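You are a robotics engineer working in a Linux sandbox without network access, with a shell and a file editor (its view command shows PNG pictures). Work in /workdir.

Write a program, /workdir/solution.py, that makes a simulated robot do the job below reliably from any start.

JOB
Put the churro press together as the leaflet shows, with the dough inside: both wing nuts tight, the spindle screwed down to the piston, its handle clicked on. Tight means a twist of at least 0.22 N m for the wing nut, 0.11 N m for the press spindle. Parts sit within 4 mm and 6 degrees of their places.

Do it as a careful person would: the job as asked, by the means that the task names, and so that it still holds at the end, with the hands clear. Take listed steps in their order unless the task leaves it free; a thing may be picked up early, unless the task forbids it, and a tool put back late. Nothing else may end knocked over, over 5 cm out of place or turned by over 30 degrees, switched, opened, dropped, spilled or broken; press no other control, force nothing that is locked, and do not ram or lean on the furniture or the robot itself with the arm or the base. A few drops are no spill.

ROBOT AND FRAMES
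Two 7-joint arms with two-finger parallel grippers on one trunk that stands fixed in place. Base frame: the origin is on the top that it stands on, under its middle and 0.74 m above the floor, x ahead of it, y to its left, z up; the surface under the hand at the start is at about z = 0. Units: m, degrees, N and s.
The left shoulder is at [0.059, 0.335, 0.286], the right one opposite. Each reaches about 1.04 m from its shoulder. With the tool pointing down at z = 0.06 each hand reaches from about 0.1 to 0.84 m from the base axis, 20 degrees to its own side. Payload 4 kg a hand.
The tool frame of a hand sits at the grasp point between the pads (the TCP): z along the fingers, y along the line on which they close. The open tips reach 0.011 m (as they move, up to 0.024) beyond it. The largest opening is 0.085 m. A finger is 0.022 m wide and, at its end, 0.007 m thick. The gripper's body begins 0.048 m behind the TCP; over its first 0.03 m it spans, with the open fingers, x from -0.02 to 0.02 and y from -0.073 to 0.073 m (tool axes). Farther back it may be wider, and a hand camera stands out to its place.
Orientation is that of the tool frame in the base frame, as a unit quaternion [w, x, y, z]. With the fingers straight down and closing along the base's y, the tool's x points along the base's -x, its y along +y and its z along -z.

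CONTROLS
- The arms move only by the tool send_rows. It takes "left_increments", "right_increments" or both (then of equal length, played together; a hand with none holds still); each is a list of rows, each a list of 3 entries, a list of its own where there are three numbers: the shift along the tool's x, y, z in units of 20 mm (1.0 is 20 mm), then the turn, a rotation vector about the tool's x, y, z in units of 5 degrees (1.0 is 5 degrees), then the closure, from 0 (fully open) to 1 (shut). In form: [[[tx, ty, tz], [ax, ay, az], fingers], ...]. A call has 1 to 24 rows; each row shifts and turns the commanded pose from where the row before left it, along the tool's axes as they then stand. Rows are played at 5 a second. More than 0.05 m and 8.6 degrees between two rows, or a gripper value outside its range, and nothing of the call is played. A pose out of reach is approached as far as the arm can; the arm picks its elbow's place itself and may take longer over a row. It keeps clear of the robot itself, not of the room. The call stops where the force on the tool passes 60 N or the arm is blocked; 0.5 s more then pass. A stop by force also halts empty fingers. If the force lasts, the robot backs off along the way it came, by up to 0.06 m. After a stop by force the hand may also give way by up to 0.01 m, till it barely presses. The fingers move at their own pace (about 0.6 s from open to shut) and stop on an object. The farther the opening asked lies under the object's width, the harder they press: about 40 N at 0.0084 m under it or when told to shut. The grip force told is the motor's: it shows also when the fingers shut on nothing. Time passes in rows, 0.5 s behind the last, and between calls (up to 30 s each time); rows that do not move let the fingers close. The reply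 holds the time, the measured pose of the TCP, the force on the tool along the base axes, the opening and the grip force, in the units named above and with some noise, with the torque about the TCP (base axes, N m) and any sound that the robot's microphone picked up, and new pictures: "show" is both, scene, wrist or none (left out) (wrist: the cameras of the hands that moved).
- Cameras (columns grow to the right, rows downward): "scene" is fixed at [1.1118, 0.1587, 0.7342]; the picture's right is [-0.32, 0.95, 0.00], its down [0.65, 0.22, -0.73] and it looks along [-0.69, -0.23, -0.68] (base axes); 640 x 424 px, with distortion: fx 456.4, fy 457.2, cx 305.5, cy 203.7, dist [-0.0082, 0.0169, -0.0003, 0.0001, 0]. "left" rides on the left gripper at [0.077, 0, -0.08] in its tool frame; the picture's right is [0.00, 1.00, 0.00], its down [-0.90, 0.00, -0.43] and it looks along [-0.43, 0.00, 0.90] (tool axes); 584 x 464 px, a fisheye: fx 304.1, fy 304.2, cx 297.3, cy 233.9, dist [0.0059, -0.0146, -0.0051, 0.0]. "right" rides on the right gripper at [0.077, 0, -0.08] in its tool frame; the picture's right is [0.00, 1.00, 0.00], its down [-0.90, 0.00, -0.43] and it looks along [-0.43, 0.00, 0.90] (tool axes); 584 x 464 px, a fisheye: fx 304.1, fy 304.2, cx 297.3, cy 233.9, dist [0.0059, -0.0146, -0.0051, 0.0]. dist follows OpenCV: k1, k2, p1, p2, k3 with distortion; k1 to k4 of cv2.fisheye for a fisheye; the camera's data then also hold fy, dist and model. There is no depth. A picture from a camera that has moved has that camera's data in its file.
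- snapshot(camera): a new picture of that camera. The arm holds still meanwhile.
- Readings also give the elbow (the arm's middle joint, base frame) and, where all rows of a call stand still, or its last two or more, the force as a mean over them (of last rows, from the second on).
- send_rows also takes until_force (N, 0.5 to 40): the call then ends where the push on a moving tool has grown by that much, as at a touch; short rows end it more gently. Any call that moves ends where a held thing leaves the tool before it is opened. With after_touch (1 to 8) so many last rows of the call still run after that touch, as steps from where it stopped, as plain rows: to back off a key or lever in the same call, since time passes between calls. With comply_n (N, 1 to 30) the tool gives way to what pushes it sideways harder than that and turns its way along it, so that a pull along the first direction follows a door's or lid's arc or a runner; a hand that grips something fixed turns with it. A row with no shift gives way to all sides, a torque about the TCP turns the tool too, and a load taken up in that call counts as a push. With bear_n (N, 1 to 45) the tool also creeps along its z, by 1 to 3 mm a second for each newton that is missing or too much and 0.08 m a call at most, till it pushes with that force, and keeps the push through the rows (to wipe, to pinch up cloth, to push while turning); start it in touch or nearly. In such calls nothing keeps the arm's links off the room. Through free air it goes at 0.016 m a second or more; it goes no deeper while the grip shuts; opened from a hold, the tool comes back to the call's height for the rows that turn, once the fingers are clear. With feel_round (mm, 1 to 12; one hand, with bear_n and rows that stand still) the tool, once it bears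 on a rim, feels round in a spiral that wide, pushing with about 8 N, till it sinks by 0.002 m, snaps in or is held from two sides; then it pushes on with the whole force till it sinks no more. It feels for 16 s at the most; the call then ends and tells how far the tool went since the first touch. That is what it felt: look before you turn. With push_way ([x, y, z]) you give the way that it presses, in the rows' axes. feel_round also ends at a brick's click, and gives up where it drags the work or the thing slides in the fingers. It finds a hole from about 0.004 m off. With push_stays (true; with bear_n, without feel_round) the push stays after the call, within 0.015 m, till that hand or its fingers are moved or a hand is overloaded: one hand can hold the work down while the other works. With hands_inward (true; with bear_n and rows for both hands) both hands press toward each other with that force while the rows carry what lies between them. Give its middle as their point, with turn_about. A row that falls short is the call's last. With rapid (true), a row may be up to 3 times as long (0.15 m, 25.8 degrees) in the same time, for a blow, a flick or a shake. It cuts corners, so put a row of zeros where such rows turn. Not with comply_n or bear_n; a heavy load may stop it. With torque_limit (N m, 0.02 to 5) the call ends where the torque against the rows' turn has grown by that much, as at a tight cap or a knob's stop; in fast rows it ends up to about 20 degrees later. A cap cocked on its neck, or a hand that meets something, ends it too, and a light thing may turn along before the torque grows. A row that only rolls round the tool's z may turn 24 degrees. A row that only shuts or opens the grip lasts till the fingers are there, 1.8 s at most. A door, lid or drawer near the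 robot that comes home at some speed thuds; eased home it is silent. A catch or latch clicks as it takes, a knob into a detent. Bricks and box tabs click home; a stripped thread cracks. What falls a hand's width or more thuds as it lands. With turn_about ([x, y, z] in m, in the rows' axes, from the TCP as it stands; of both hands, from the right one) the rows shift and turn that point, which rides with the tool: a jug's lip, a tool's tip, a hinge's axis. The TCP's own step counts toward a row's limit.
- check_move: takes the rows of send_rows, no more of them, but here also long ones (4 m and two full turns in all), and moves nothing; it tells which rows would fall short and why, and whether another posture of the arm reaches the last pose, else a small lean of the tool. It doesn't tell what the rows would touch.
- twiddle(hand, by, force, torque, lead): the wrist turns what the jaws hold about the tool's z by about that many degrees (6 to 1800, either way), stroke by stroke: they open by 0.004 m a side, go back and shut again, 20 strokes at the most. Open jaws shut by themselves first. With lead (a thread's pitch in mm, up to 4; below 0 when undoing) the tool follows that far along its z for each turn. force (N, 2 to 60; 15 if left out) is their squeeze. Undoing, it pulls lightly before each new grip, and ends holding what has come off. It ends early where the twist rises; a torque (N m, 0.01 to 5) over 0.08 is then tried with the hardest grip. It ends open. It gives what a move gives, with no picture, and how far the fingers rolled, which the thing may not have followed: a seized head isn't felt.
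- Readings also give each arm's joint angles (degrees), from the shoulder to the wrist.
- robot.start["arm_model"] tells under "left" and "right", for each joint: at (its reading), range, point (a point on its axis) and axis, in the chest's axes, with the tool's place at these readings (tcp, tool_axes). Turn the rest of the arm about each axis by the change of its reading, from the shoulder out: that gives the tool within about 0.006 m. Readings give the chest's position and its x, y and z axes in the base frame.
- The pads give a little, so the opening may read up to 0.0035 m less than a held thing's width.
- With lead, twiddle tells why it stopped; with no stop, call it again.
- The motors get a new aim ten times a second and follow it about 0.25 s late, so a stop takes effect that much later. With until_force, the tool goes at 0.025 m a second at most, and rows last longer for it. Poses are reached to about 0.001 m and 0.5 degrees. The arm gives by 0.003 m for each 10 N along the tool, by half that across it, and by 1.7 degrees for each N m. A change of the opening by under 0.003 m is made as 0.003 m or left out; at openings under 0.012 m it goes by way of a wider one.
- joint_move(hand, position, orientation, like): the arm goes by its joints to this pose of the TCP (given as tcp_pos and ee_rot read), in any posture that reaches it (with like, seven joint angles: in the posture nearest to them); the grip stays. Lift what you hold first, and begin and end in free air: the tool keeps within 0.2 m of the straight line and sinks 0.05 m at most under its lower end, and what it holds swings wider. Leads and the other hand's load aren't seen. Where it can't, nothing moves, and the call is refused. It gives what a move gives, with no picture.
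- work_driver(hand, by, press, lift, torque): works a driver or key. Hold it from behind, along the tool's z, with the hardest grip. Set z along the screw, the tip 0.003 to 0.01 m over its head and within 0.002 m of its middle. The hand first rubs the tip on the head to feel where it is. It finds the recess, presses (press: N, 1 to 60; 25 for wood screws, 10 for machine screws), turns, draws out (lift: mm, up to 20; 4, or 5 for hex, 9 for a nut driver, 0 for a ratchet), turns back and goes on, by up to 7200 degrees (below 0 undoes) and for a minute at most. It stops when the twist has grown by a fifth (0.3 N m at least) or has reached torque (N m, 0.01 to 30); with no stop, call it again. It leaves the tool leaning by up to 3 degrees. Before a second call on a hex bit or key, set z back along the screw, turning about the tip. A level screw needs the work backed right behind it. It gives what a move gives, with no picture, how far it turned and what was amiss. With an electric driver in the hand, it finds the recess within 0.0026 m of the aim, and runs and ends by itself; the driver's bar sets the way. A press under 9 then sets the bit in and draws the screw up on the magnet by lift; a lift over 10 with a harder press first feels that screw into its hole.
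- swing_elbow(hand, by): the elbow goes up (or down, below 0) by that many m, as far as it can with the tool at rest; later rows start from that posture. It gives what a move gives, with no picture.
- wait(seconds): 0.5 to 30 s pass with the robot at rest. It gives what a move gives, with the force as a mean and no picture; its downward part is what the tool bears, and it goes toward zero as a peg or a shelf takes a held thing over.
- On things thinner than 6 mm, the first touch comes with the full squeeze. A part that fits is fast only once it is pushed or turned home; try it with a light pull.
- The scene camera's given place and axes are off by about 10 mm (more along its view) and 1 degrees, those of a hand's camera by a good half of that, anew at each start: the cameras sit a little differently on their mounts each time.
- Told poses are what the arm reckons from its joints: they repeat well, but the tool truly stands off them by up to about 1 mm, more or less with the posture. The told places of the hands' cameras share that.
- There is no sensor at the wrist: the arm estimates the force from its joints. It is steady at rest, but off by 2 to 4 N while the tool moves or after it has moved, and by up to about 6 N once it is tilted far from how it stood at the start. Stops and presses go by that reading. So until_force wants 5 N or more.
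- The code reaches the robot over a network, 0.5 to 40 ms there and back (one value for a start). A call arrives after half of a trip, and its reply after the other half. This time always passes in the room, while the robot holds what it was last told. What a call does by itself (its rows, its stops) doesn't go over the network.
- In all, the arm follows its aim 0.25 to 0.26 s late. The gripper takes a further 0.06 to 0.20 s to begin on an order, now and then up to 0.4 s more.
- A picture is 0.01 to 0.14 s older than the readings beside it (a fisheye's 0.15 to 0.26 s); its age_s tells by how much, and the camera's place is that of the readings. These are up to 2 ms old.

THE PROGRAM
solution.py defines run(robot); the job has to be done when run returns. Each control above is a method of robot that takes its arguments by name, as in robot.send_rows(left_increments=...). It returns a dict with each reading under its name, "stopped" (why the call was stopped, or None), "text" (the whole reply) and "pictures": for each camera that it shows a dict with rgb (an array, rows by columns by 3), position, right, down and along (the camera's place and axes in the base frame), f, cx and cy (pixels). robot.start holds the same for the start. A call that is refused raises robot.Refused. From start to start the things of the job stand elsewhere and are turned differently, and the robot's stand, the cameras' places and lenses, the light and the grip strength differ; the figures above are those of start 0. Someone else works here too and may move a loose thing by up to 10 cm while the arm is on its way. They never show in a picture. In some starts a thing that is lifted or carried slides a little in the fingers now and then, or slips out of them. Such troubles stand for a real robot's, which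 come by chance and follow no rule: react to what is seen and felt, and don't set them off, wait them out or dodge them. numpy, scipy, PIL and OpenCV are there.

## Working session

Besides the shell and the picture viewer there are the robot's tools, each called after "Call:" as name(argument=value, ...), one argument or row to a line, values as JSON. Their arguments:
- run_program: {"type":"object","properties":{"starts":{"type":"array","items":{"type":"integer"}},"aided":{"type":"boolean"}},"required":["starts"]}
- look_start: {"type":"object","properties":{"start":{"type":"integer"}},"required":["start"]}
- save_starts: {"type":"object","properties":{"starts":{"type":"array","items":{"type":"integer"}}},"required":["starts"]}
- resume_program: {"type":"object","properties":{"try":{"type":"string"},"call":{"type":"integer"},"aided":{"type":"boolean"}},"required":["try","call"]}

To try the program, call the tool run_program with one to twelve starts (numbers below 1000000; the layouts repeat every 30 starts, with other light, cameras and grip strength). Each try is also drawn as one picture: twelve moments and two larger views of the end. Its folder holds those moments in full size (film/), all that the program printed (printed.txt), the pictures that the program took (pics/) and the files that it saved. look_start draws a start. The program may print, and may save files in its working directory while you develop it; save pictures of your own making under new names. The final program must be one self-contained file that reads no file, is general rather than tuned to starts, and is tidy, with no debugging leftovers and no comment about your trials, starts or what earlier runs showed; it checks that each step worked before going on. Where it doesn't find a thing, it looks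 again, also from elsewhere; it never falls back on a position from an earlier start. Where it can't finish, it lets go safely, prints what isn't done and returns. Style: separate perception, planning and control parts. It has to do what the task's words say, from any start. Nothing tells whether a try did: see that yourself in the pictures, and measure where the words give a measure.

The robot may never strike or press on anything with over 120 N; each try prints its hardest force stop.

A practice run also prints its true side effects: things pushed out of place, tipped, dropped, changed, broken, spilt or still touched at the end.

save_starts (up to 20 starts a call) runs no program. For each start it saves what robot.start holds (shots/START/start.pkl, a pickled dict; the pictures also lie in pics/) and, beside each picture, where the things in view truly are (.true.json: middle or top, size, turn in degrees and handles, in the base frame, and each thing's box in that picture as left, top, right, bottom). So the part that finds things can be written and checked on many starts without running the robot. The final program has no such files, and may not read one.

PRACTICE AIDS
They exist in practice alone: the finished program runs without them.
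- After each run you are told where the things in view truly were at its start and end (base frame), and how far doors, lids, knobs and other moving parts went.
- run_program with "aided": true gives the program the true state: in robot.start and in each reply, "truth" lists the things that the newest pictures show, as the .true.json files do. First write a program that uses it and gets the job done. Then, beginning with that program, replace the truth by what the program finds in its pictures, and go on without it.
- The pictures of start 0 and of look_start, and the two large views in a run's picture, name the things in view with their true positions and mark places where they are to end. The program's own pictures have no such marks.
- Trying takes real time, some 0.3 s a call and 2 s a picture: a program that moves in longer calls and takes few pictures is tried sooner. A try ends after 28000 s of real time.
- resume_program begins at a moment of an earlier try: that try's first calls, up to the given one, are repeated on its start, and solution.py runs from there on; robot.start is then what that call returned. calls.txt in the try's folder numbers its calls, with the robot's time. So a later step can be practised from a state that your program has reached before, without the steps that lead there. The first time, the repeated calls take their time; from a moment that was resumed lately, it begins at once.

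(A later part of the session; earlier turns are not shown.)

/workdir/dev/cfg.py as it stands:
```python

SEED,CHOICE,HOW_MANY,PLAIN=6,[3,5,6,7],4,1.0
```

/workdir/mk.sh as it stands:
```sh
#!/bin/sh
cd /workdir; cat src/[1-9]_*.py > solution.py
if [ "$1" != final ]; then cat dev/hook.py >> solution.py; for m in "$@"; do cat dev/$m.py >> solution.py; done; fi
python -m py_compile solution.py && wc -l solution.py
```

```bash
cd /workdir; cat src/5_job.py
```

```text
# ======================================================================================================
# The job
# ======================================================================================================

PARK = np.array([0.27, 0.51, 0.42])
PARK_POSTURE = (-40, 0, 0, 90, 0, 90, 0)
MEETING_POSTURE = (0, 20, 0, 90, -50, 80, 0)
ATTEMPTS = 7
STROKE_START, STROKE_END = 110, -70
SEATED_TWIST = 0.35     # N m; the readings stray by up to 0.15
NUT_TWIST = 0.48
SPINDLE_TWIST = 0.14    # the pads slip on the knob before it gets much tighter
WING_PLAY = 28          # degrees by which the pads slip round a nut's hub before they meet its wings
PROBES = [(0, 0), *((1.3 * MM * np.cos(a), 1.3 * MM * np.sin(a)) for a in np.radians([0, 180, 60, 240, 120, 300]))]


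class Job:
    def __init__(self, robot):
        self.link = Link(robot)
        self.arms = {side: Arm(self.link, side) for side in SIDES}
        self.reaches = {side: arm.reach for side, arm in self.arms.items()}
        self.bench = Bench([reach.shoulder for reach in self.reaches.values()])
        self.scene = Camera(robot.start["pictures"]["scene"])
        self.scenes = []          # pictures from before anything was moved; in the last the arms are parked
        self.arm = None           # the arm that is not parked
        self.calibrated = set()
        self.searched = set()
        self.astray = set()       # models of which one may have fallen
        self.trail = []           # places where the part in work has been
        self.chosen = None
        self.failed = []
        self.taken_from = None
        self.axis = None
        self.done = []

    # Moving about

    def travel(self, goal):
        self.arm.follow(self.arm.route(goal, self.bench.obstacles()))

    def parking_pose(self, arm):
        return arm.reach.pointing_down(PARK * (1, np.sign(arm.reach.shoulder[1]), 1))

    def park(self):
        arm = self.arm
        if arm:
            arm.gap = FULL_GAP
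            try:
                self.travel(self.parking_pose(arm))
            except Setback:
                self.park_by_joints(arm)
            self.arm = None

    def park_by_joints(self, arm):
        """Parks an arm with its elbow up, from whatever posture."""
        if arm.aim[2, 3] < OVER_EVERYTHING - 0.01:
            arm.play(arm.reach.way(arm.aim, straight(arm.aim, at_height(arm.aim, OVER_EVERYTHING))))
        arm.go_by_joints(self.parking_pose(arm), PARK_POSTURE)

    def use(self, side):
        """Makes this arm the working one; the other goes out of the way."""
        if self.arm is not self.arms[side]:
            self.park()
            self.arm = self.arms[side]
        if side not in self.calibrated:
            self.calibrate()
        return self.arm

    def easiest_side(self, place):
        """The arm that gets to this place best with its fingers straight down."""
        def cost(arm):
            tool = arm.reach.pointing_down(place)
            return min(arm.reach.strain(tool), 100 + apart(tool, arm.reach.within(tool))[0]) - (arm is self.arm)
        return min(self.arms.values(), key=cost).side

    def look_down(self, place, z, roll=0):
        self.arm.gap = FULL_GAP
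        self.travel(self.arm.reach.within(self.arm.reach.pointing_down((*place[:2], z), roll)))
        return self.arm.look()

    # Finding things

    def look_at_scene(self):
        self.park()
        for arm in self.arms.values():
            self.park_by_joints(arm)
        return View(self.link.call("snapshot", camera="scene")["pictures"]["scene"], self.scene)

    def get_ready(self):
        """Parks both arms with their elbows up and finds the stand and the trays roughly."""
        pictures = self.link.readings["pictures"]
        views = [arm.view(pictures[arm.side]) for arm in self.arms.values()]
        self.scenes = [View(pictures["scene"], self.scene), self.look_at_scene()]
        views += self.scenes
        lookouts = [(arm, (x, y * np.sign(arm.reach.shoulder[1]), OVER_EVERYTHING))
                    for arm in self.arms.values() for x, y in ((0.55, 0.05), (0.5, 0.35))]
        while True:
            plates = [middle for middle, area in patches(views, "red", (0.45, 0), 0.5) if area > 0.009]
            self.bench.trays = [middle for middle, area in patches(views, "tray", (0.45, 0), 0.5)[:2] if area > 0.02]
            if (plates and len(self.bench.trays) == 2) or not lookouts:
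                break
            arm, place = lookouts.pop()
            arm.follow(straight(arm.aim, arm.reach.within(arm.reach.pointing_down(place))))
            views.append(arm.look())
            arm.follow(straight(arm.aim, self.parking_pose(arm)))
        if not plates:
            raise Stuck("the stand is nowhere to be seen")
        self.bench.stand = Thing(STAND, shift(*plates[0]))

    def calibrate(self):
        """Looks at the stand with the hand turned four ways to learn how the camera sits on its mount."""
        bench, sightings = self.bench, []
        z = bench.top() + 0.06
        for roll in (-40, -120, 40, 120, 80, 0, -80, -130):
            view = self.look_down(bench.stand.place, z, roll)
            poses = propose(STAND, view, bench.stand.place, 0.12, 0, 2)
            stand = max((fit(Thing(STAND, pose), view, bench.parts_on(Thing(STAND, pose)), UNCALIBRATED) for pose in poses),
                        key=lambda thing: thing.worth)
            if stand.worth > GOOD_FIT:
                sightings = [(v, s) for v, s in sightings if norm(s.place - stand.place) < 0.035] + [(view, stand)]
                bench.stand = Thing(STAND, at_height(upright(facing(stand, heading(bench.stand.pose))), 0))
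            if len(sightings) >= 4:
                stand, worth = calibrate(self.arm.camera, sightings[-4:], bench)
                if worth > GOOD_FIT:
                    bench.stand = stand
                    self.calibrated.add(self.arm.side)
                    return
                self.arm.camera.mount = np.eye(4)
        raise Stuck(f"the {self.arm.side} camera does not make out the stand")

    def hunt(self, part):
        """Looks over the trays, then about the stand, until the part is found."""
        bench = self.bench
        shoulder = (self.arm or self.arms["right"]).reach.shoulder[:2]
        trays = sorted(bench.trays, key=lambda tray: (tuple(tray) in self.searched, norm(tray - shoulder)))
        for roll, centre in [(roll, centre) for roll in (0, 100, -100) for centre in [*trays, bench.stand.place[:2]]]:
            if any(thing.model is part.model for thing in bench.loose):
                return
            self.use(self.easiest_side((*centre, 0.2)))
            bench.survey(self.look_down(centre, 0.27, roll), centre, 0.2)
            self.searched.add(tuple(centre))
        if not any(thing.model is part.model for thing in bench.loose):
            raise Astray("it is not on a tray")

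    def look_at_press(self):
        view = self.arm.look()
        if not self.bench.see_stand(view, self.arm.held):
            raise Setback("the stand is not where it was")
        return view

    # Taking a part

    def choose(self, found):
        """The cheapest of these plans that its arm can follow; that arm becomes the working one."""
        def cost(plan):
            gaps = [apart(plan.tool, failed.tool) for failed in self.failed if failed.side == plan.side]
            tries = sum(distance < 0.03 and angle < 25 for distance, angle in gaps)
            ready = self.arm is self.arms[plan.side]
            return plan.cost + 5 * tries + (abs(wrap(yaw_of(plan.tool) - yaw_of(self.arm.aim))) / 500 if ready else 2)

        found = sorted(found, key=cost)[:40]
        for plan in sorted(found, key=lambda plan: plan.side != found[0].side):
            arm = self.use(plan.side)
            if arm.can_follow(arm.route(plan.tool, self.bench.obstacles())):
                self.chosen = plan
                return plan
        raise Astray("neither hand gets at it")

    def plan(self, part):
        self.hunt(part)
        things = [thing for thing in self.bench.loose if thing.model is part.model]
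        self.trail += [thing.place for thing in things]
        return self.choose([plan for thing in things for plan in plans(part, thing, self.bench, self.reaches)])

    def take(self, part):
        """Takes the part off its tray. Gives the way round at which it is to go on the stand."""
        plan, arm = self.plan(part), self.arm
        arm.gap = open_gap(part)
        self.travel(arm.reach.within(at_height(plan.tool, OVER_LOOSE_PARTS + 0.035)))
        arm.raise_elbow()
        self.bench.survey(arm.look(), plan.thing.place, 0.14)

        plan, arm = self.plan(part), self.arm
        arm.gap = open_gap(part)
        hold, over = holding(part, plan.lean), part.model.height - part.tips * MM + 0.012
        self.travel(raised(plan.tool, over))
        thing = fit(plan.thing, arm.look(), self.bench.things(without=plan.thing), ON_TABLE)
        if thing.worth < GOOD_FIT:
            raise Setback("it is not where it was")
        pose = at_height(upright(facing(thing, plan.yaw)), TRAY_FLOOR)
        arm.move(raised(pose @ hold, over - 0.006))
        arm.reach_in(pose @ hold)
        arm.grip(part)
        arm.load = Thing(part.model, inv(arm.pose) @ facing(thing, plan.yaw))
        arm.load.pose[1, 3] = 0
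        self.bench.loose.remove(plan.thing)
        self.taken_from = pose
        if part.model is SPINDLE:
            self.bench.fixtures.setdefault("holder", Thing(SPINDLE_HOLDER, pose))
        self.see_load(arm.look())
        return plan.way_round

    def see_load(self, view):
        """Brings up to date how the part lies in the fingers."""
        arm = self.arm
        thing = fit(arm.held[0], view, (), IN_HAND)
        slid = fit(arm.held[0], view, (), LOOSELY)
        if slid.worth > thing.worth + 0.12:
            thing = fit(slid, view, (), LOOSELY)
        if thing.worth > GOOD_FIT:
            arm.load = Thing(thing.model, inv(arm.pose) @ thing.pose, thing.worth)
        return thing.worth > GOOD_FIT

    # Fetching a part that has fallen

    def look_about(self, spot):
        """Pictures of a spot from three sides, from as near as the things around it allow."""
        arm, views = self.use(self.easiest_side((*spot, 0.15))), []
        arm.gap, obstacles = FULL_GAP, self.bench.obstacles()
        for roll in (-110, 0, 110, -55, 55):
            tools = (arm.reach.within(arm.reach.pointing_down((*spot, z), roll)) for z in np.arange(0.135, OVER_EVERYTHING, 0.015))
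            tool = next((tool for tool in tools if room_between([Thing(gripper(FULL_GAP), tool)], obstacles) > 0.035), None)
            if len(views) < 3 and tool is not None and arm.can_follow(arm.route(tool, obstacles)):
                with suppress(Setback):
                    self.travel(tool)
                views.append(arm.look())
        return views

    def spindle_is_in_holder(self):
        bench, holder = self.bench, self.bench.fixtures.get("holder")
        if holder:
            self.use(self.easiest_side((*holder.place[:2], 0.15)))
            bench.survey(self.look_down(holder.place, 0.15), holder.place, 0.14)
        return bool(holder) and any(thing.model is SPINDLE and norm(thing.place - holder.place) < 6 * MM for thing in bench.loose)

    def likely_spots(self, part):
        """Where the part has been and where the scene has changed, then the stand, then all round its last place."""
        bench, view = self.bench, self.look_at_scene()
        align(self.scenes[-1], bench.stand)
        bench.fixtures["leaflet"] = find_leaflet([view, *self.scenes])
        last = (self.trail or [bench.stand.place])[-1][:2]
        clues = [*novelties(self.scenes[-1], view, bench.things()), *(place[:2] for place in self.trail),
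                 *(thing.place[:2] for thing in bench.loose if thing.model is part.model)]
        around = square_grid(last, 4 * TILE, 4 * TILE).reshape(-1, 2)
        spots = []
        for spot in [*sorted(clues, key=lambda clue: norm(clue - last)), bench.stand.place[:2], *around]:
            if norm(spot - last) < 0.6 and all(norm(spot - other) > TILE for other in spots):
                spots.append(spot)
        return spots

    def rummage(self, part):
        """Finds the part in whatever attitude. A doubtful find is taken only if further looking gives no better one."""
        bench, finds = self.bench, []
        for count, spot in enumerate(self.likely_spots(part)):
            views = self.look_about(spot)
            places = [(*spot + corner, TRAY_FLOOR) for corner in product((-TILE, TILE), repeat=2)]
            if views and norm(spot - bench.stand.place[:2]) <= TILE:
                bench.see_stand(views[-1])
                places = bench.resting_places()
            thing = search_fallen(ALL_ROUND[part.model], views, np.array(places), bench.still_there(views, but=part.model))
            if thing and clearance([bench.fixtures["leaflet"]], carry(thing.pose, core(thing.model))) > 4 * MM:
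                finds.append((thing, views))
            thing, views = max(finds, key=lambda find: find[0].worth, default=(None, None))
            if thing and thing.worth > SURE_FIT - 0.02 * np.clip(count - 1, 0, 5):
                bench.survey(views[len(views) // 2], thing.place, 0.14)
                bench.loose = [other for other in bench.loose if clearance([other], carry(thing.pose, core(thing.model))) > 2 * MM]
                bench.see_trays(views, thing.place)
                return thing
        self.astray.discard(part.model)
        raise Setback("it is nowhere to be seen")

    def pick_up(self, part):
        """Finds a part that may have fallen and lifts it, as best it can be gripped. Gives the plan it followed."""
        bench, thing = self.bench, self.rummage(part)
        self.trail.append(thing.place)
        rescue = self.choose([way for pose in ways_up(part, thing.pose) for way in rescues(part, pose, bench, self.reaches)])
        arm = self.arm
        arm.gap = rescue.grip.gap
        self.travel(arm.reach.within(raised(backed(rescue.tool, STAND_OFF), 0.07)))
        arm.raise_elbow()
        self.travel(backed(rescue.tool, STAND_OFF))
        seen = fit(thing, arm.look(), bench.press().values(), ON_TABLE[[0, 0, 0, 3, 3, 3]] / 2)
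        if seen.worth < 0.45:
            raise Setback("it is not where it was")
        tool = shift(*(seen.pose - thing.pose)[:2, 3]) @ rescue.tool
        arm.move(backed(tool, 0.03))
        arm.reach_in(tool)
        arm.grip(part, rescue.grip.width)
        arm.load = Thing(part.model, inv(rescue.grip.hold))
        self.taken_from = arm.held[0].pose
        arm.move(raised(tool, STAND_OFF) if thing.place[2] > 0.06 else backed(tool, STAND_OFF))
        return rescue

    def set_down(self, rescue):
        """Sets the held part down again so that it can be given a better grip."""
        arm = self.arm
        self.trail.append((rescue.setting @ arm.load.pose)[:3, 3])
        self.travel(raised(rescue.setting, 0.012))
        arm.lower(rescue.setting, 6)
        arm.let_go((rescue.grip.width + LETTING_GO) * MM)
        arm.move(backed(arm.aim, STAND_OFF))

    def retrieve(self, part):
        """Gets a part that may have fallen into a hand, the right way up. Gives the way round for the stand."""
        for side in set(SIDES) - self.calibrated:
            self.use(side)
        for _ in range(3):
            rescue = self.pick_up(part)
            if rescue.setting is None:
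                break
            self.set_down(rescue)
        else:
            raise Setback("it did not stay upright")
        if rescue.taking is not None:
            self.hand_over(part, rescue)
            self.taken_from = shift(*self.trail[0][:2], TRAY_FLOOR) @ turn("z", heading(self.arm.held[0].pose))
        self.see_load(self.arm.look())
        return self.best_way_round(part)

    def meet(self, part, rescue, giver, taker):
        """Brings the two hands before each other, high over the table."""
        for pose in meetings(part, rescue):
            with suppress(Refusal):
                giver.go_by_joints(pose @ rescue.grip.hold, MEETING_POSTURE)
                taker.go_by_joints(backed(pose @ rescue.taking, 0.12), MEETING_POSTURE)
                if taker.can_follow(straight(taker.aim, pose @ rescue.taking, 0.02)):
                    return
                taker.go_by_joints(self.parking_pose(taker), PARK_POSTURE)
        raise Setback("the hands do not get to each other")

    def hand_over(self, part, rescue):
        """Passes the held part to the other hand, which takes it the right way up."""
        giver, taker = self.arm, self.arms[OTHER[rescue.side]]
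        self.travel(self.parking_pose(giver))
        taker.gap, taking = open_gap(part), rescue.taking
        try:
            self.meet(part, rescue, giver, taker)
            views = [giver.look()]
            for distance in (0.08, 0.045):
                taker.move(backed(giver.held[0].pose @ taking, distance))
                views.append(taker.look())
                thing = fit_pinched(giver.held[0], giver.pose, views, [giver.hand])
                giver.load = Thing(part.model, inv(giver.pose) @ thing.pose)
            taker.move(backed(thing.pose @ taking, 0.035))
            taker.reach_in(thing.pose @ taking)
            taker.grip(part)
            giver.let_go((rescue.grip.width + LETTING_GO) * MM)
            taker.load, self.arm = Thing(part.model, inv(taking)), taker
        finally:
            for arm in sorted((giver, taker), key=lambda arm: bool(arm.load)):
                if not arm.load:
                    arm.set_fingers(max(arm.gap, open_gap(part) * (arm is taker)))
                if norm(arm.aim[:3, 3] - MEETING) < 0.1:
                    arm.play(straight(arm.aim, backed(arm.aim, 0.08), 0.02))
                arm.go_by_joints(self.parking_pose(arm), PARK_POSTURE)

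    # Putting it on the stand

    def best_way_round(self, part):
        return cheapest(placings(part, self.bench, self.arm.reach, inv(self.arm.load.pose)))[1] or 0

    def tool_for(self, part, height, way_round):
        return self.bench.seat(part, height) @ turn("z", way_round) @ inv(self.arm.load.pose)

    def line_up(self, part):
        """Looks at the stand, the part's guide and the part in the fingers."""
        view, bench = self.look_at_press(), self.bench
        if not self.see_load(view) and self.arm.reading("grasp_force") < 0.5:
            self.arm.lose_load()
        for guide in bench.fitted:
            if guide.name == part.guide:
                thing = bench.see_part(guide, view, IN_HAND, self.arm.held)
                if thing.worth > 0.65 and share_shown(thing, view, self.arm.held) > 0.4:
                    bench.fitted[guide] = inv(bench.stand.pose) @ thing.pose

    def put_in(self, part, way_round):
        """Carries the held part over its place and lowers it in, without letting go."""
        arm, bench = self.arm, self.bench
        height = passing_height(part, bench)
        for _ in range(3):
            before = bench.stand.pose
            self.travel(arm.reach.within(self.tool_for(part, height + 10, way_round)))
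            self.line_up(part)
            if apart(before, bench.stand.pose)[0] < 0.01:
                break
            way_round = self.best_way_round(part)
        arm.move(self.tool_for(part, height, way_round))
        for probe in PROBES if part.on_dough else PROBES[:3]:
            arm.move(self.tool_for(part, part.entry + 12, way_round))
            self.line_up(part)
            arm.move(shift(*probe) @ self.tool_for(part, part.entry + 5, way_round))
            goal = shift(*probe) @ self.tool_for(part, part.release, way_round)
            touched = arm.lower(goal if part.on_dough else raised(goal, -6 * MM), 6 if part.on_dough else 7)
            far_enough = goal[2, 3] + min(5, (part.entry - part.release) / 2) * MM
            if touched and not part.on_dough and arm.pose[2, 3] > far_enough:
                arm.press(10, 3, feel_round=4)
            if arm.pose[2, 3] < far_enough:
                return
            arm.rise(self.tool_for(part, part.entry + 12, way_round)[2, 3] - arm.aim[2, 3])
        raise Setback("it does not go in")

    def note_fitted(self, part, height, thing=None):
        stand = self.bench.stand.pose
        way_round = heading((thing or self.arm.held[0]).pose) - heading(stand)
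        self.bench.fitted[part] = inv(stand) @ self.bench.seat(part, height) @ turn("z", way_round)

    def withdraw(self, part):
        """Lets go and draws the hand up till it is clear of the press."""
        arm = self.arm
        arm.let_go(open_gap(part))
        arm.rise(self.bench.top() + 0.045 - arm.aim[2, 3])

    def confirm(self, part, height, least=GOOD_FIT):
        """Looks whether the part sits in its place at this height, if need be from other sides."""
        bench = self.bench
        for roll in (None, 0, 90, -90):
            if roll is not None:
                self.look_down(bench.seat(part, 0)[:3, 3], bench.top() + 0.045, roll)
            view = self.look_at_press()
            thing = bench.see_part(part, view, ON_PRESS)
            off = inv(bench.seat(part, height)) @ thing.pose
            if thing.worth * min(1, 2 * likeness(thing, view, ())) > least and norm(off[:3, 3]) < 3.5 * MM:
                bench.fitted[part] = inv(bench.stand.pose) @ thing.pose
                return
        raise Setback("it is not seen in its place")

    # Screwing and clicking

    def grip_on_press(self, part, roll):
        """Takes hold of a part that sits on the press, with the fingers straight down and about this roll."""
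        bench = self.bench
        hold = holding(part, 0)
        arm = self.use(self.easiest_side((bench.press()[part.name].pose @ hold)[:3, 3]))

        def tool():
            thing = bench.press()[part.name]
            return upright(facing(thing, yaw_of(arm.reach.pointing_down(thing.place, roll)))) @ hold

        arm.gap = open_gap(part)
        over = part.model.height - part.tips * MM + 0.012
        self.travel(arm.reach.within(raised(tool(), over)))
        thing = bench.see_part(part, self.look_at_press(), ON_PRESS)
        if thing.worth > GOOD_FIT:
            bench.fitted[part] = inv(bench.stand.pose) @ thing.pose
        arm.move(raised(tool(), over - 0.006))
        arm.reach_in(tool())
        arm.grip(part)
        arm.load = Thing(part.model, inv(hold))

    def roll(self, degrees, pace, z=None, **options):
        """Turns the tool clockwise about its upright axis. Tells whether it was stopped."""
        aim = self.arm.aim
        goal = shift(*self.axis, aim[2, 3] if z is None else z) @ turn("z", yaw_of(aim) - degrees) @ DOWN
        return bool(self.arm.play(straight(aim, goal, spin=-degrees, turn_pace=pace), **options))

    def screw(self, part):
        """Screws the held part down, half a turn at a stroke, until it is tight."""
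        arm, bench = self.arm, self.bench
        self.axis = arm.aim[:2, 3]
        start = bench.fitted[part][2, 3]
        grip_height = arm.aim[2, 3] - start
        to_go = (start / MM - part.seat) / part.pitch * 360
        turned, free, binds = 0, [], 0
        tighten = self.tighten_nut if part.model is NUT else self.tighten_spindle

        def height(degrees):
            return max(part.seat * MM, start - degrees / 360 * part.pitch * MM)

        while turned < to_go + 900 and binds < 4:
            before = arm.reach.roll(arm.aim)
            if before < STROKE_END + 3:
                load = arm.load
                arm.let_go(open_gap(part) + 0.01 * (part.model is NUT))
                self.roll(-180, 23)
                arm.grip(part)
                arm.load = load
                continue
            stroke = before - STROKE_END
            stopped = self.roll(stroke, 23 if turned + stroke < to_go - 200 else 12, grip_height + height(turned + stroke),
                                torque_limit=SEATED_TWIST)
            turned += before - arm.reach.roll(arm.aim)
            self.note_fitted(part, height(turned) / MM)
            binds += stopped
            if not stopped:
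                free.append(arm.reading("torque")[2])
            seated = turned > to_go + 270 or (stopped and height(turned) < (part.seat + 2.5) * MM)
            if seated and tighten(np.median(free or [0.08])):
                self.note_fitted(part, part.seat)
                twist = arm.twist()
                arm.let_go(open_gap(part))
                if twist - arm.twist() > part.twist:
                    return
                break
        raise Setback("it does not get tight")

    def tighten_nut(self, free):
        """Turns on in small steps till the pads drive the wings hard enough. Tells whether they did."""
        arm = self.arm
        for step in (8, 8, *[3] * 13):
            self.roll(step, 8)
            if arm.twist() - free > NUT_TWIST:
                arm.load = Thing(NUT, turn("z", -WING_PLAY) @ arm.load.pose)
                return True
        return False

    def tighten_spindle(self, free):
        """Turns on with the pads slipping on the knob. Tells whether that took a twist."""
        twists = []
        for _ in range(2):
            self.roll(12, 6)
            twists.append(self.arm.twist() - free)
        return np.mean(twists) > SPINDLE_TWIST

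    def click(self, part):
        """Presses on the handle's hub with shut fingers until it is heard to snap."""
        bench = self.bench
        place = bench.seat(part, part.release)[:3, 3] + (0, 0, part.model.height + tip_reach(0))
        arm = self.use(self.easiest_side(place))
        arm.gap = 0
        self.travel(arm.reach.within(arm.reach.pointing_down(place + (0, 0, 0.025))))
        self.look_at_press()
        tool = arm.reach.pointing_down((*bench.seat(part, 0)[:2, 3], place[2]))
        arm.move(raised(tool, 0.008))
        arm.lower(raised(tool, -0.008), 6)
        for force in (14, 24, 34, 45, 45):
            if self.snapped():
                break
            arm.press(force, 8)
        arm.rise(0.04 + arm.pose[2, 3] - arm.aim[2, 3])
        if not self.snapped():
            raise Setback("it was not heard to click")

    def snapped(self):
        return any("snap" in sound or "click" in sound for sound in self.link.sounds)

    # The steps

    def fit_part(self, part):
        bench = self.bench
        self.link.sounds.clear()
        if part not in bench.fitted:
            fallen = part.model in self.astray and not (part.model is SPINDLE and self.spindle_is_in_holder())
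            self.put_in(part, self.retrieve(part) if fallen else self.take(part))
            self.note_fitted(part, part.rest)
            if fallen or not part.pitch or slant(self.arm.aim) < 176:
                self.withdraw(part)
                self.confirm(part, part.rest)
        if part.pitch:
            if not self.arm.load:
                self.grip_on_press(part, STROKE_START - 90 * (part.model is NUT))
            self.screw(part)
            self.withdraw(part)
        elif part.model is HANDLE:
            self.click(part)
            self.arm.set_fingers(FULL_GAP)
        else:
            return
        self.confirm(part, part.seat)

    def put_back(self, part):
        """Sets the held part down where it was taken."""
        arm = self.arm
        tool = self.taken_from @ inv(arm.load.pose)
        self.travel(arm.reach.within(raised(tool, 0.015)))
        arm.lower(raised(tool, -0.008 * (not part.squeeze)), 6)

    def free_hand(self, part):
        arm = self.arm
        if arm.load and part not in self.bench.fitted:
            arm.rise(0.02)
            self.put_back(part)
        arm.let_go(max(open_gap(part), arm.gap, min(FULL_GAP, arm.reading("finger_gap") + 0.01)))
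        arm.rise(0.05)

    def recover(self, part, setback):
        """Frees the hand after a setback and sees whether the part is on the press or has to be searched for."""
        bench = self.bench
        self.failed += [self.chosen] * bool(self.chosen)
        for _ in range(3):
            try:
                if self.arm:
                    self.free_hand(part)
                break
            except Setback as trouble:
                setback = trouble if isinstance(trouble, Slipped) else setback
        astray, least = isinstance(setback, (Astray, Slipped)), GOOD_FIT
        if isinstance(setback, Slipped):
            self.trail.append(setback.thing.place)
            if part not in bench.fitted and norm((setback.thing.pose - bench.seat(part, 0))[:2, 3]) < 0.06:
                self.note_fitted(part, part.rest, setback.thing)
                least = SURE_FIT
        if part in bench.fitted:
            try:
                self.confirm(part, bench.fitted[part][2, 3] / MM, least)
                return
            except Setback:
                del bench.fitted[part]
                self.trail.append(bench.stand.place)
                astray = True
        if astray:
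            self.astray.add(part.model)

    def run(self):
        self.get_ready()
        for part in PARTS:
            self.trail, self.failed = [], []
            for _ in range(ATTEMPTS):
                try:
                    self.fit_part(part)
                    break
                except Setback as setback:
                    print(f"{part.name}: {setback}")
                    self.recover(part, setback)
            else:
                raise Stuck(f"the {part.name} could not be fitted")
            self.done.append(part)
            print(f"{part.name}: done")


def run(robot):
    job = Job(robot)
    try:
        job.run()
    except (Stuck, Setback) as reason:
        print(f"Giving up: {reason}. Not done:", ", ".join(part.name for part in PARTS if part not in job.done))
    with suppress(Setback):
        job.park()
```

```bash
cd /workdir; cat dev/inject.py dev/tumble.py dev/fast.py | head -150
```

```text
# ---- practice only: opens the fingers at a given row of a carry ----
_play0=Arm.play
def _play(self,poses,**o):
    k=_S.get('drop')
    if k is None or not self.load: return _play0(self,poses,**o)
    if o: k=0; poses=[self.aim]*3
    if k>=len(poses): _S['drop']=k-len(poses); return _play0(self,poses,**o)
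    _S['drop']=None; poses=poses[:k+3]
    while len(poses)>24: _play0(self,poses[:10]); poses=poses[10:]; k-=10
    rows=self.rows(poses); self.gap=min(FULL_GAP,self.reading('finger_gap')+0.02)
    for r in list(rows.values())[0][k:]: r[2]=float(np.clip(1-self.gap/FULL_GAP,0,1))
    self.link.call('send_rows',**rows); self.aim=poses[-1]; lost,self.load=self.held[0],None; self.rest(3); _w('      DROP at',(poses[min(k,len(poses)-1)][:3,3]*1e3).round())
    raise Slipped(lost)
Arm.play=_play


# ---- practice only: drops parts from a tilted hand ----
_take0=Job.take
def _take(self,part):
    way=_take0(self,part); k=PARTS.index(part)
    if 'rng' not in _S:
        _S['rng']=np.random.default_rng(int(self.scenes[0].picture['rgb'].sum())+SEED); _S['todo']=set(_S['rng'].choice(CHOICE,HOW_MANY,replace=False).tolist()); _w('      TODO',_S['todo'])
    if k not in _S['todo']: return way
    _S['todo'].discard(k); rng=_S['rng']; arm=self.arm
    if rng.random()<PLAIN: _S['drop']=int(rng.integers(1,6) if rng.random()<0.65 else rng.integers(6,26)); return way
    lf=[t for t in self.link.robot.start['truth'] if t['name']=='leaflet']; obst=self.bench.things()+[Thing(LEAFLET,shift(*t['centre'][:2])@turn('z',t['yaw'])) for t in lf]
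    self.travel(at_height(arm.aim,0.16+0.04*(part.model is BARREL)))
    arm.raise_elbow()
    for _ in range(200):
        a=rng.uniform(0,6.3); r=np.radians(rng.uniform(60,85))*np.array([np.cos(a),np.sin(a),0]); goal=shift(*rng.uniform(-0.03,0.03,2))@arm.aim@nudge([0,0,0,*r]); poses=straight(arm.aim,goal)
        if min(room_between([Thing(gripper(0.06),p)],obst) for p in poses[::-3])>0.02 and surfaces([Thing(gripper(0.06),goal)])[:,2].min()>0.05 and norm(arm.reach.to_wrist(goal))<0.58 and arm.can_follow(poses): break
    back=arm.aim; arm.follow(poses); lost=arm.held[0]; arm.let_go(FULL_GAP); arm.rest(4); arm.follow(straight(arm.aim,back)); _w('      DROP tilted at',(lost.place*1e3).round())
    raise Slipped(lost)
Job.take=_take


# ---- fast mode: no screwing, no click ----
for _p in PARTS:
    if _p.pitch: object.__setattr__(_p,'seat',_p.release)
    if _p.model is HANDLE:
        for _k in ('entry','release','seat'): object.__setattr__(_p,_k,getattr(_p,_k)+10.3)
def _screw(self,part): self.arm.let_go(open_gap(part))
Job.screw=_screw
Job.click=lambda self,part:None
```

```bash
cd /workdir; cp -r src src_039; echo "
SEED,CHOICE,HOW_MANY,PLAIN=7,[5,7],2,1.0" > dev/cfg.py; ./mk.sh fast inject tumble cfg
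```

```text
2312 solution.py
```

Call:
run_program(
  starts=[1051,1053,1056,1059,1062,1065,1068,1074],
  aided=true,
)

```text
start 1051: the program ran to its end; ended at 813 s after 429 calls; force stops 0; side effects: none; picture: runs/040_start1051/film.png
truly, at the start (base frame, m): churro press stand middle [0.512, -0.048, 0.103], turned -52.0 degrees; star nozzle middle [0.375, -0.191, 0.014], turned 45.0 degrees; press barrel middle [0.187, -0.166, 0.048], turned 45.0 degrees; churro dough plug middle [0.293, -0.272, 0.027], turned 45.0 degrees; press piston middle [0.269, -0.085, 0.028], turned 45.0 degrees; press crossbar middle [0.631, 0.157, 0.011], turned 42.0 degrees; wing nut middle [0.661, 0.07, 0.014], turned 42.0 degrees; wing nut middle [0.736, 0.137, 0.014], turned 42.0 degrees; press spindle middle [0.642, 0.287, 0.04], turned 42.0 degrees; press handle middle [0.563, 0.211, 0.014], turned 42.0 degrees; leaflet middle [0.291, 0.269, 0.133], turned 41.0 degrees; churro press tray middle [0.279, -0.18, 0.006], turned 45.0 degrees; churro press tray middle [0.643, 0.181, 0.013], turned 42.0 degrees
truly, at the end (base frame, m): churro press stand middle [0.511, -0.048, 0.103], turned -52.0 degrees; press barrel middle [0.512, -0.049, 0.111], turned 24.0 degrees; press piston middle [0.512, -0.05, 0.152], turned 68.0 degrees; press crossbar middle [0.512, -0.049, 0.185], turned -52.0 degrees; wing nut middle [0.546, -0.092, 0.209], turned 83.0 degrees; wing nut middle [0.477, -0.005, 0.209], turned -126.0 degrees; press spindle middle [0.512, -0.049, 0.222], turned -34.0 degrees; press handle middle [0.512, -0.049, 0.257], turned -52.0 degrees; leaflet middle [0.291, 0.269, 0.133], turned 41.0 degrees
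nozzle: done
barrel: done
dough: it is not where it was
dough: done
piston: done
crossbar: done
first wing nut: it slipped out of the fingers
first wing nut: done
second wing nut: it slipped out of the fingers
second wing nut: done
spindle: it slipped out of the fingers
spindle: done
handle: done

start 1053: the program ran to its end; ended at 627 s after 344 calls; force stops 0; side effects: none; picture: runs/040_start1053/film.png
truly, at the start (base frame, m): churro press stand middle [0.541, 0.035, 0.103], turned 96.0 degrees; star nozzle middle [0.6, -0.17, 0.014], turned 90.0 degrees; press barrel middle [0.45, -0.285, 0.048], turned 90.0 degrees; churro dough plug middle [0.6, -0.285, 0.027], turned 90.0 degrees; press piston middle [0.45, -0.17, 0.028], turned 90.0 degrees; press crossbar middle [0.54, 0.256, 0.011], turned 88.0 degrees; wing nut middle [0.624, 0.219, 0.014], turned 88.0 degrees; wing nut middle [0.627, 0.319, 0.014], turned 88.0 degrees; press spindle middle [0.453, 0.354, 0.04], turned 88.0 degrees; press handle middle [0.455, 0.243, 0.014], turned 88.0 degrees; leaflet middle [0.226, -0.044, 0.133], turned 90.0 degrees; churro press tray middle [0.525, -0.23, 0.006], turned 90.0 degrees; churro press tray middle [0.531, 0.281, 0.013], turned 88.0 degrees
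truly, at the end (base frame, m): churro press stand middle [0.539, 0.032, 0.103], turned 96.0 degrees; press barrel middle [0.539, 0.033, 0.111], turned 110.0 degrees; press piston middle [0.539, 0.034, 0.152], turned 95.0 degrees; press crossbar middle [0.539, 0.031, 0.185], turned 96.0 degrees; wing nut middle [0.544, -0.022, 0.21], turned -50.0 degrees; wing nut middle [0.534, 0.087, 0.209], turned -10.0 degrees; press spindle middle [0.539, 0.031, 0.222], turned 41.0 degrees; press handle middle [0.538, 0.031, 0.257], turned 96.0 degrees; salad spinner lid middle [0.355, 0.805, 0.255], turned to -0.0 degrees (shut 0.0, open 105.0); salad spinner crank middle [0.35, 0.859, 0.306], turned to -0.0 degrees (shut 0.0, open 360.0); salad spinner basket middle [0.35, 0.805, 0.169], turned to -0.0 degrees (shut 0.0, open 360.0); salad spinner middle [0.341, 0.805, 0.187], turned 90.0 degrees
truly, parts that move: salad spinner basket turns from 0 (shut) to 360 (open) degrees: -0 at the start, -0 to -0 on the way, -0 at the end; salad spinner lid turns from 0 (shut) to 105 (open) degrees: -0 at the start, -0 to -0 on the way, -0 at the end; salad spinner crank turns from 0 (shut) to 360 (open) degrees: -0 at the start, -0 to -0 on the way, -0 at the end
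nozzle: done
barrel: done
dough: done
piston: done
crossbar: done
first wing nut: it slipped out of the fingers
first wing nut: done
second wing nut: done
spindle: it slipped out of the fingers
spindle: done
handle: done

start 1056: the program ran to its end; ended at 717 s after 403 calls; force stops 0; side effects: none; picture: runs/040_start1056/film.png
truly, at the start (base frame, m): churro press stand middle [0.47, -0.002, 0.103], turned 49.0 degrees; star nozzle middle [0.375, -0.191, 0.014], turned 45.0 degrees; press barrel middle [0.187, -0.166, 0.048], turned 45.0 degrees; churro dough plug middle [0.293, -0.272, 0.027], turned 45.0 degrees; press piston middle [0.269, -0.085, 0.028], turned 45.0 degrees; press crossbar middle [0.629, 0.155, 0.011], turned 45.0 degrees; wing nut middle [0.665, 0.071, 0.014], turned 45.0 degrees; wing nut middle [0.735, 0.141, 0.014], turned 45.0 degrees; press spindle middle [0.633, 0.286, 0.04], turned 45.0 degrees; press handle middle [0.559, 0.205, 0.014], turned 45.0 degrees; leaflet middle [0.277, 0.261, 0.133], turned 46.0 degrees; churro press tray middle [0.279, -0.18, 0.006], turned 45.0 degrees; churro press tray middle [0.64, 0.18, 0.013], turned 45.0 degrees
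truly, at the end (base frame, m): churro press stand middle [0.469, -0.002, 0.103], turned 49.0 degrees; star nozzle middle [0.47, -0.002, 0.073], turned 109.0 degrees; press barrel middle [0.47, -0.002, 0.111], turned 78.0 degrees; press piston middle [0.471, -0.002, 0.152], turned 49.0 degrees; press crossbar middle [0.469, -0.003, 0.185], turned 49.0 degrees; wing nut middle [0.506, 0.039, 0.209], turned -38.0 degrees; wing nut middle [0.433, -0.043, 0.209], turned 17.0 degrees; press spindle middle [0.469, -0.003, 0.222], turned 43.0 degrees; press handle middle [0.47, -0.003, 0.257], turned 49.0 degrees; leaflet middle [0.277, 0.261, 0.133], turned 46.0 degrees
truly, parts that move: burger press plunger slides from 0 (shut) to 85 (open) mm: -0 at the start, -0 to -0 on the way, -0 at the end; salad spinner basket turns from 0 (shut) to 360 (open) degrees: -0 at the start, -0 to -0 on the way, -0 at the end
nozzle: done
barrel: done
dough: done
piston: done
crossbar: done
first wing nut: it slipped out of the fingers
first wing nut: done
second wing nut: done
spindle: it slipped out of the fingers
spindle: the fingers met something on their way in
spindle: the fingers met something on their way in
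spindle: the fingers met something on their way in
spindle: done
handle: done

start 1059: the program ran to its end; ended at 677 s after 372 calls; force stops 0; side effects: none; picture: runs/040_start1059/film.png
truly, at the start (base frame, m): churro press stand middle [0.531, -0.061, 0.103], turned 135.0 degrees; star nozzle middle [0.375, -0.191, 0.014], turned 45.0 degrees; press barrel middle [0.187, -0.166, 0.048], turned 45.0 degrees; churro dough plug middle [0.293, -0.272, 0.027], turned 45.0 degrees; press piston middle [0.269, -0.085, 0.028], turned 45.0 degrees; press crossbar middle [0.643, 0.16, 0.011], turned 37.0 degrees; wing nut middle [0.666, 0.071, 0.014], turned 37.0 degrees; wing nut middle [0.746, 0.131, 0.014], turned 37.0 degrees; press spindle middle [0.666, 0.289, 0.04], turned 37.0 degrees; press handle middle [0.58, 0.219, 0.014], turned 37.0 degrees; leaflet middle [0.243, 0.231, 0.133], turned 48.0 degrees; churro press tray middle [0.657, 0.183, 0.013], turned 37.0 degrees; churro press tray middle [0.279, -0.18, 0.006], turned 45.0 degrees
truly, at the end (base frame, m): churro press stand middle [0.531, -0.061, 0.103], turned 135.0 degrees; press barrel middle [0.532, -0.062, 0.111], turned 0.0 degrees; press piston middle [0.532, -0.063, 0.152], turned -30.0 degrees; press crossbar middle [0.532, -0.061, 0.185], turned -45.0 degrees; wing nut middle [0.57, -0.1, 0.209], turned 15.0 degrees; wing nut middle [0.492, -0.022, 0.209], turned -25.0 degrees; press spindle middle [0.532, -0.061, 0.222], turned 77.0 degrees; press handle middle [0.532, -0.061, 0.257], turned -45.0 degrees; leaflet middle [0.243, 0.231, 0.133], turned 48.0 degrees
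nozzle: done
barrel: done
dough: done
piston: done
crossbar: done
first wing nut: it slipped out of the fingers
first wing nut: done
second wing nut: done
spindle: it slipped out of the fingers
spindle: it slipped out of the fingers
spindle: done
handle: done

start 1062: the program ran to its end; ended at 518 s after 311 calls; force stops 0; side effects: none; picture: runs/040_start1062/film.png
truly, at the start (base frame, m): churro press stand middle [0.488, -0.041, 0.103], turned 39.0 degrees; star nozzle middle [0.375, -0.191, 0.014], turned 45.0 degrees; press barrel middle [0.187, -0.166, 0.048], turned 45.0 degrees; churro dough plug middle [0.293, -0.272, 0.027], turned 45.0 degrees; press piston middle [0.269, -0.085, 0.028], turned 45.0 degrees; press crossbar middle [0.625, 0.155, 0.011], turned 47.0 degrees; wing nut middle [0.664, 0.072, 0.014], turned 47.0 degrees; wing nut middle [0.732, 0.145, 0.014], turned 47.0 degrees; press spindle middle [0.624, 0.286, 0.04], turned 47.0 degrees; press handle middle [0.553, 0.202, 0.014], turned 47.0 degrees; leaflet middle [0.215, 0.204, 0.133], turned 49.0 degrees; churro press tray middle [0.279, -0.18, 0.006], turned 45.0 degrees; churro press tray middle [0.635, 0.18, 0.013], turned 47.0 degrees
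truly, at the end (base frame, m): churro press stand middle [0.488, -0.041, 0.103], turned 39.0 degrees; press barrel middle [0.489, -0.042, 0.111], turned 68.0 degrees; press piston middle [0.489, -0.041, 0.152], turned 55.0 degrees; press crossbar middle [0.489, -0.041, 0.185], turned 40.0 degrees; wing nut middle [0.531, -0.006, 0.209], turned 129.0 degrees; wing nut middle [0.446, -0.076, 0.209], turned -5.0 degrees; press spindle middle [0.489, -0.041, 0.222], turned 13.0 degrees; press handle middle [0.489, -0.042, 0.257], turned 39.0 degrees
nozzle: done
barrel: done
dough: done
piston: done
crossbar: done
first wing nut: it slipped out of the fingers
first wing nut: done
second wing nut: done
spindle: it slipped out of the fingers
spindle: done
handle: done

start 1065: the program ran to its end; ended at 621 s after 345 calls; force stops 0; side effects: none; picture: runs/040_start1065/film.png
truly, at the start (base frame, m): churro press stand middle [0.555, 0.019, 0.103], turned 90.0 degrees; star nozzle middle [0.6, -0.17, 0.014], turned 90.0 degrees; press barrel middle [0.45, -0.285, 0.048], turned 90.0 degrees; churro dough plug middle [0.6, -0.285, 0.027], turned 90.0 degrees; press piston middle [0.45, -0.17, 0.028], turned 90.0 degrees; press crossbar middle [0.547, 0.246, 0.011], turned 92.0 degrees; wing nut middle [0.633, 0.214, 0.014], turned 92.0 degrees; wing nut middle [0.63, 0.314, 0.014], turned 92.0 degrees; press spindle middle [0.454, 0.338, 0.04], turned 92.0 degrees; press handle middle [0.462, 0.229, 0.014], turned 92.0 degrees; churro press tray middle [0.536, 0.271, 0.013], turned 92.0 degrees; leaflet middle [0.217, -0.038, 0.133], turned 92.0 degrees; churro press tray middle [0.525, -0.23, 0.006], turned 90.0 degrees
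truly, at the end (base frame, m): churro press stand middle [0.555, 0.019, 0.103], turned 90.0 degrees; press barrel middle [0.555, 0.02, 0.111], turned 105.0 degrees; press piston middle [0.556, 0.021, 0.152], turned 89.0 degrees; press crossbar middle [0.556, 0.018, 0.185], turned 90.0 degrees; wing nut middle [0.556, 0.074, 0.209], turned -32.0 degrees; wing nut middle [0.555, -0.036, 0.209], turned 15.0 degrees; press spindle middle [0.556, 0.018, 0.222], turned 82.0 degrees; press handle middle [0.556, 0.018, 0.257], turned 90.0 degrees; salad spinner lid middle [0.355, 0.805, 0.255], turned to -0.0 degrees (shut 0.0, open 105.0); salad spinner crank middle [0.35, 0.859, 0.306], turned to -0.0 degrees (shut 0.0, open 360.0); small glass middle [0.12, 0.75, 0.17], turned 90.0 degrees; salad spinner basket middle [0.35, 0.805, 0.169], turned to -0.0 degrees (shut 0.0, open 360.0); salad spinner middle [0.341, 0.805, 0.187], turned 90.0 degrees; measuring jug middle [0.134, 0.836, 0.195], turned 110.0 degrees
truly, parts that move: salad spinner lid turns from 0 (shut) to 105 (open) degrees: -0 at the start, -0 to -0 on the way, -0 at the end; salad spinner basket turns from 0 (shut) to 360 (open) degrees: -0 at the start, -0 to -0 on the way, -0 at the end; salad spinner crank turns from 0 (shut) to 360 (open) degrees: -0 at the start, -0 to -0 on the way, -0 at the end
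nozzle: done
barrel: done
dough: done
piston: done
crossbar: done
first wing nut: it slipped out of the fingers
first wing nut: done
second wing nut: done
spindle: it slipped out of the fingers
spindle: done
handle: done

start 1068: the program ran to its end; ended at 297 s after 231 calls; force stops 0; side effects: none; picture: runs/040_start1068/film.png
truly, at the start (base frame, m): churro press stand middle [0.452, 0.077, 0.103], turned 132.0 degrees; star nozzle middle [0.615, -0.05, 0.014], turned 135.0 degrees; press barrel middle [0.59, -0.237, 0.048], turned 135.0 degrees; churro dough plug middle [0.696, -0.131, 0.027], turned 135.0 degrees; press piston middle [0.509, -0.156, 0.028], turned 135.0 degrees; press crossbar middle [0.273, 0.22, 0.011], turned 133.0 degrees; wing nut middle [0.359, 0.252, 0.014], turned 133.0 degrees; wing nut middle [0.291, 0.325, 0.014], turned 133.0 degrees; press spindle middle [0.143, 0.228, 0.04], turned 133.0 degrees; press handle middle [0.221, 0.151, 0.014], turned 133.0 degrees; leaflet middle [0.285, -0.257, 0.133], turned 138.0 degrees; churro press tray middle [0.605, -0.145, 0.006], turned 135.0 degrees; churro press tray middle [0.249, 0.231, 0.013], turned 133.0 degrees
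truly, at the end (base frame, m): churro press stand middle [0.452, 0.077, 0.103], turned 132.0 degrees; star nozzle middle [0.452, 0.077, 0.073], turned -154.0 degrees; press barrel middle [0.452, 0.077, 0.111], turned 161.0 degrees; churro dough plug middle [0.45, 0.078, 0.106], turned 139.0 degrees; press piston middle [0.453, 0.078, 0.152], turned 146.0 degrees; press crossbar middle [0.452, 0.077, 0.185], turned 132.0 degrees; wing nut middle [0.489, 0.036, 0.209], turned 63.0 degrees; wing nut middle [0.416, 0.118, 0.209], turned -4.0 degrees; press spindle middle [0.184, 0.184, 0.016], turned -118.0 degrees; press handle middle [0.227, 0.153, 0.014], turned 123.0 degrees; leaflet middle [0.285, -0.257, 0.133], turned 138.0 degrees
truly, parts that move: burger press plunger slides from 0 (shut) to 85 (open) mm: -0 at the start, -0 to -0 on the way, -0 at the end
nozzle: done
barrel: done
dough: done
piston: done
crossbar: done
first wing nut: it slipped out of the fingers
first wing nut: done
second wing nut: done
spindle: it slipped out of the fingers
spindle: the right hand fell short
spindle: the right hand fell short
spindle: the right hand fell short
spindle: the right hand fell short
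spindle: the right hand fell short
spindle: the right hand fell short
Giving up: the spindle could not be fitted. Not done: spindle, handle

start 1074: the program ran to its end; ended at 549 s after 335 calls; force stops 0; side effects: none; picture: runs/040_start1074/film.png
truly, at the start (base frame, m): churro press stand middle [0.481, -0.023, 0.103], turned 43.0 degrees; star nozzle middle [0.375, -0.191, 0.014], turned 45.0 degrees; press barrel middle [0.187, -0.166, 0.048], turned 45.0 degrees; churro dough plug middle [0.293, -0.272, 0.027], turned 45.0 degrees; press piston middle [0.269, -0.085, 0.028], turned 45.0 degrees; press crossbar middle [0.647, 0.155, 0.011], turned 40.0 degrees; wing nut middle [0.675, 0.067, 0.014], turned 40.0 degrees; wing nut middle [0.751, 0.132, 0.014], turned 40.0 degrees; press spindle middle [0.661, 0.285, 0.04], turned 40.0 degrees; press handle middle [0.58, 0.21, 0.014], turned 40.0 degrees; leaflet middle [0.253, 0.22, 0.133], turned 46.0 degrees; churro press tray middle [0.279, -0.18, 0.006], turned 45.0 degrees; churro press tray middle [0.659, 0.178, 0.013], turned 40.0 degrees
truly, at the end (base frame, m): churro press stand middle [0.48, -0.023, 0.103], turned 43.0 degrees; press barrel middle [0.481, -0.024, 0.111], turned 70.0 degrees; press piston middle [0.48, -0.024, 0.152], turned 42.0 degrees; press crossbar middle [0.48, -0.024, 0.185], turned 43.0 degrees; wing nut middle [0.521, 0.014, 0.209], turned 179.0 degrees; wing nut middle [0.44, -0.061, 0.209], turned -1.0 degrees; press spindle middle [0.48, -0.024, 0.222], turned 2.0 degrees; press handle middle [0.481, -0.024, 0.257], turned 43.0 degrees
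nozzle: done
barrel: done
dough: done
piston: done
crossbar: done
first wing nut: it slipped out of the fingers
first wing nut: done
second wing nut: done
spindle: it slipped out of the fingers
spindle: done
handle: done
```

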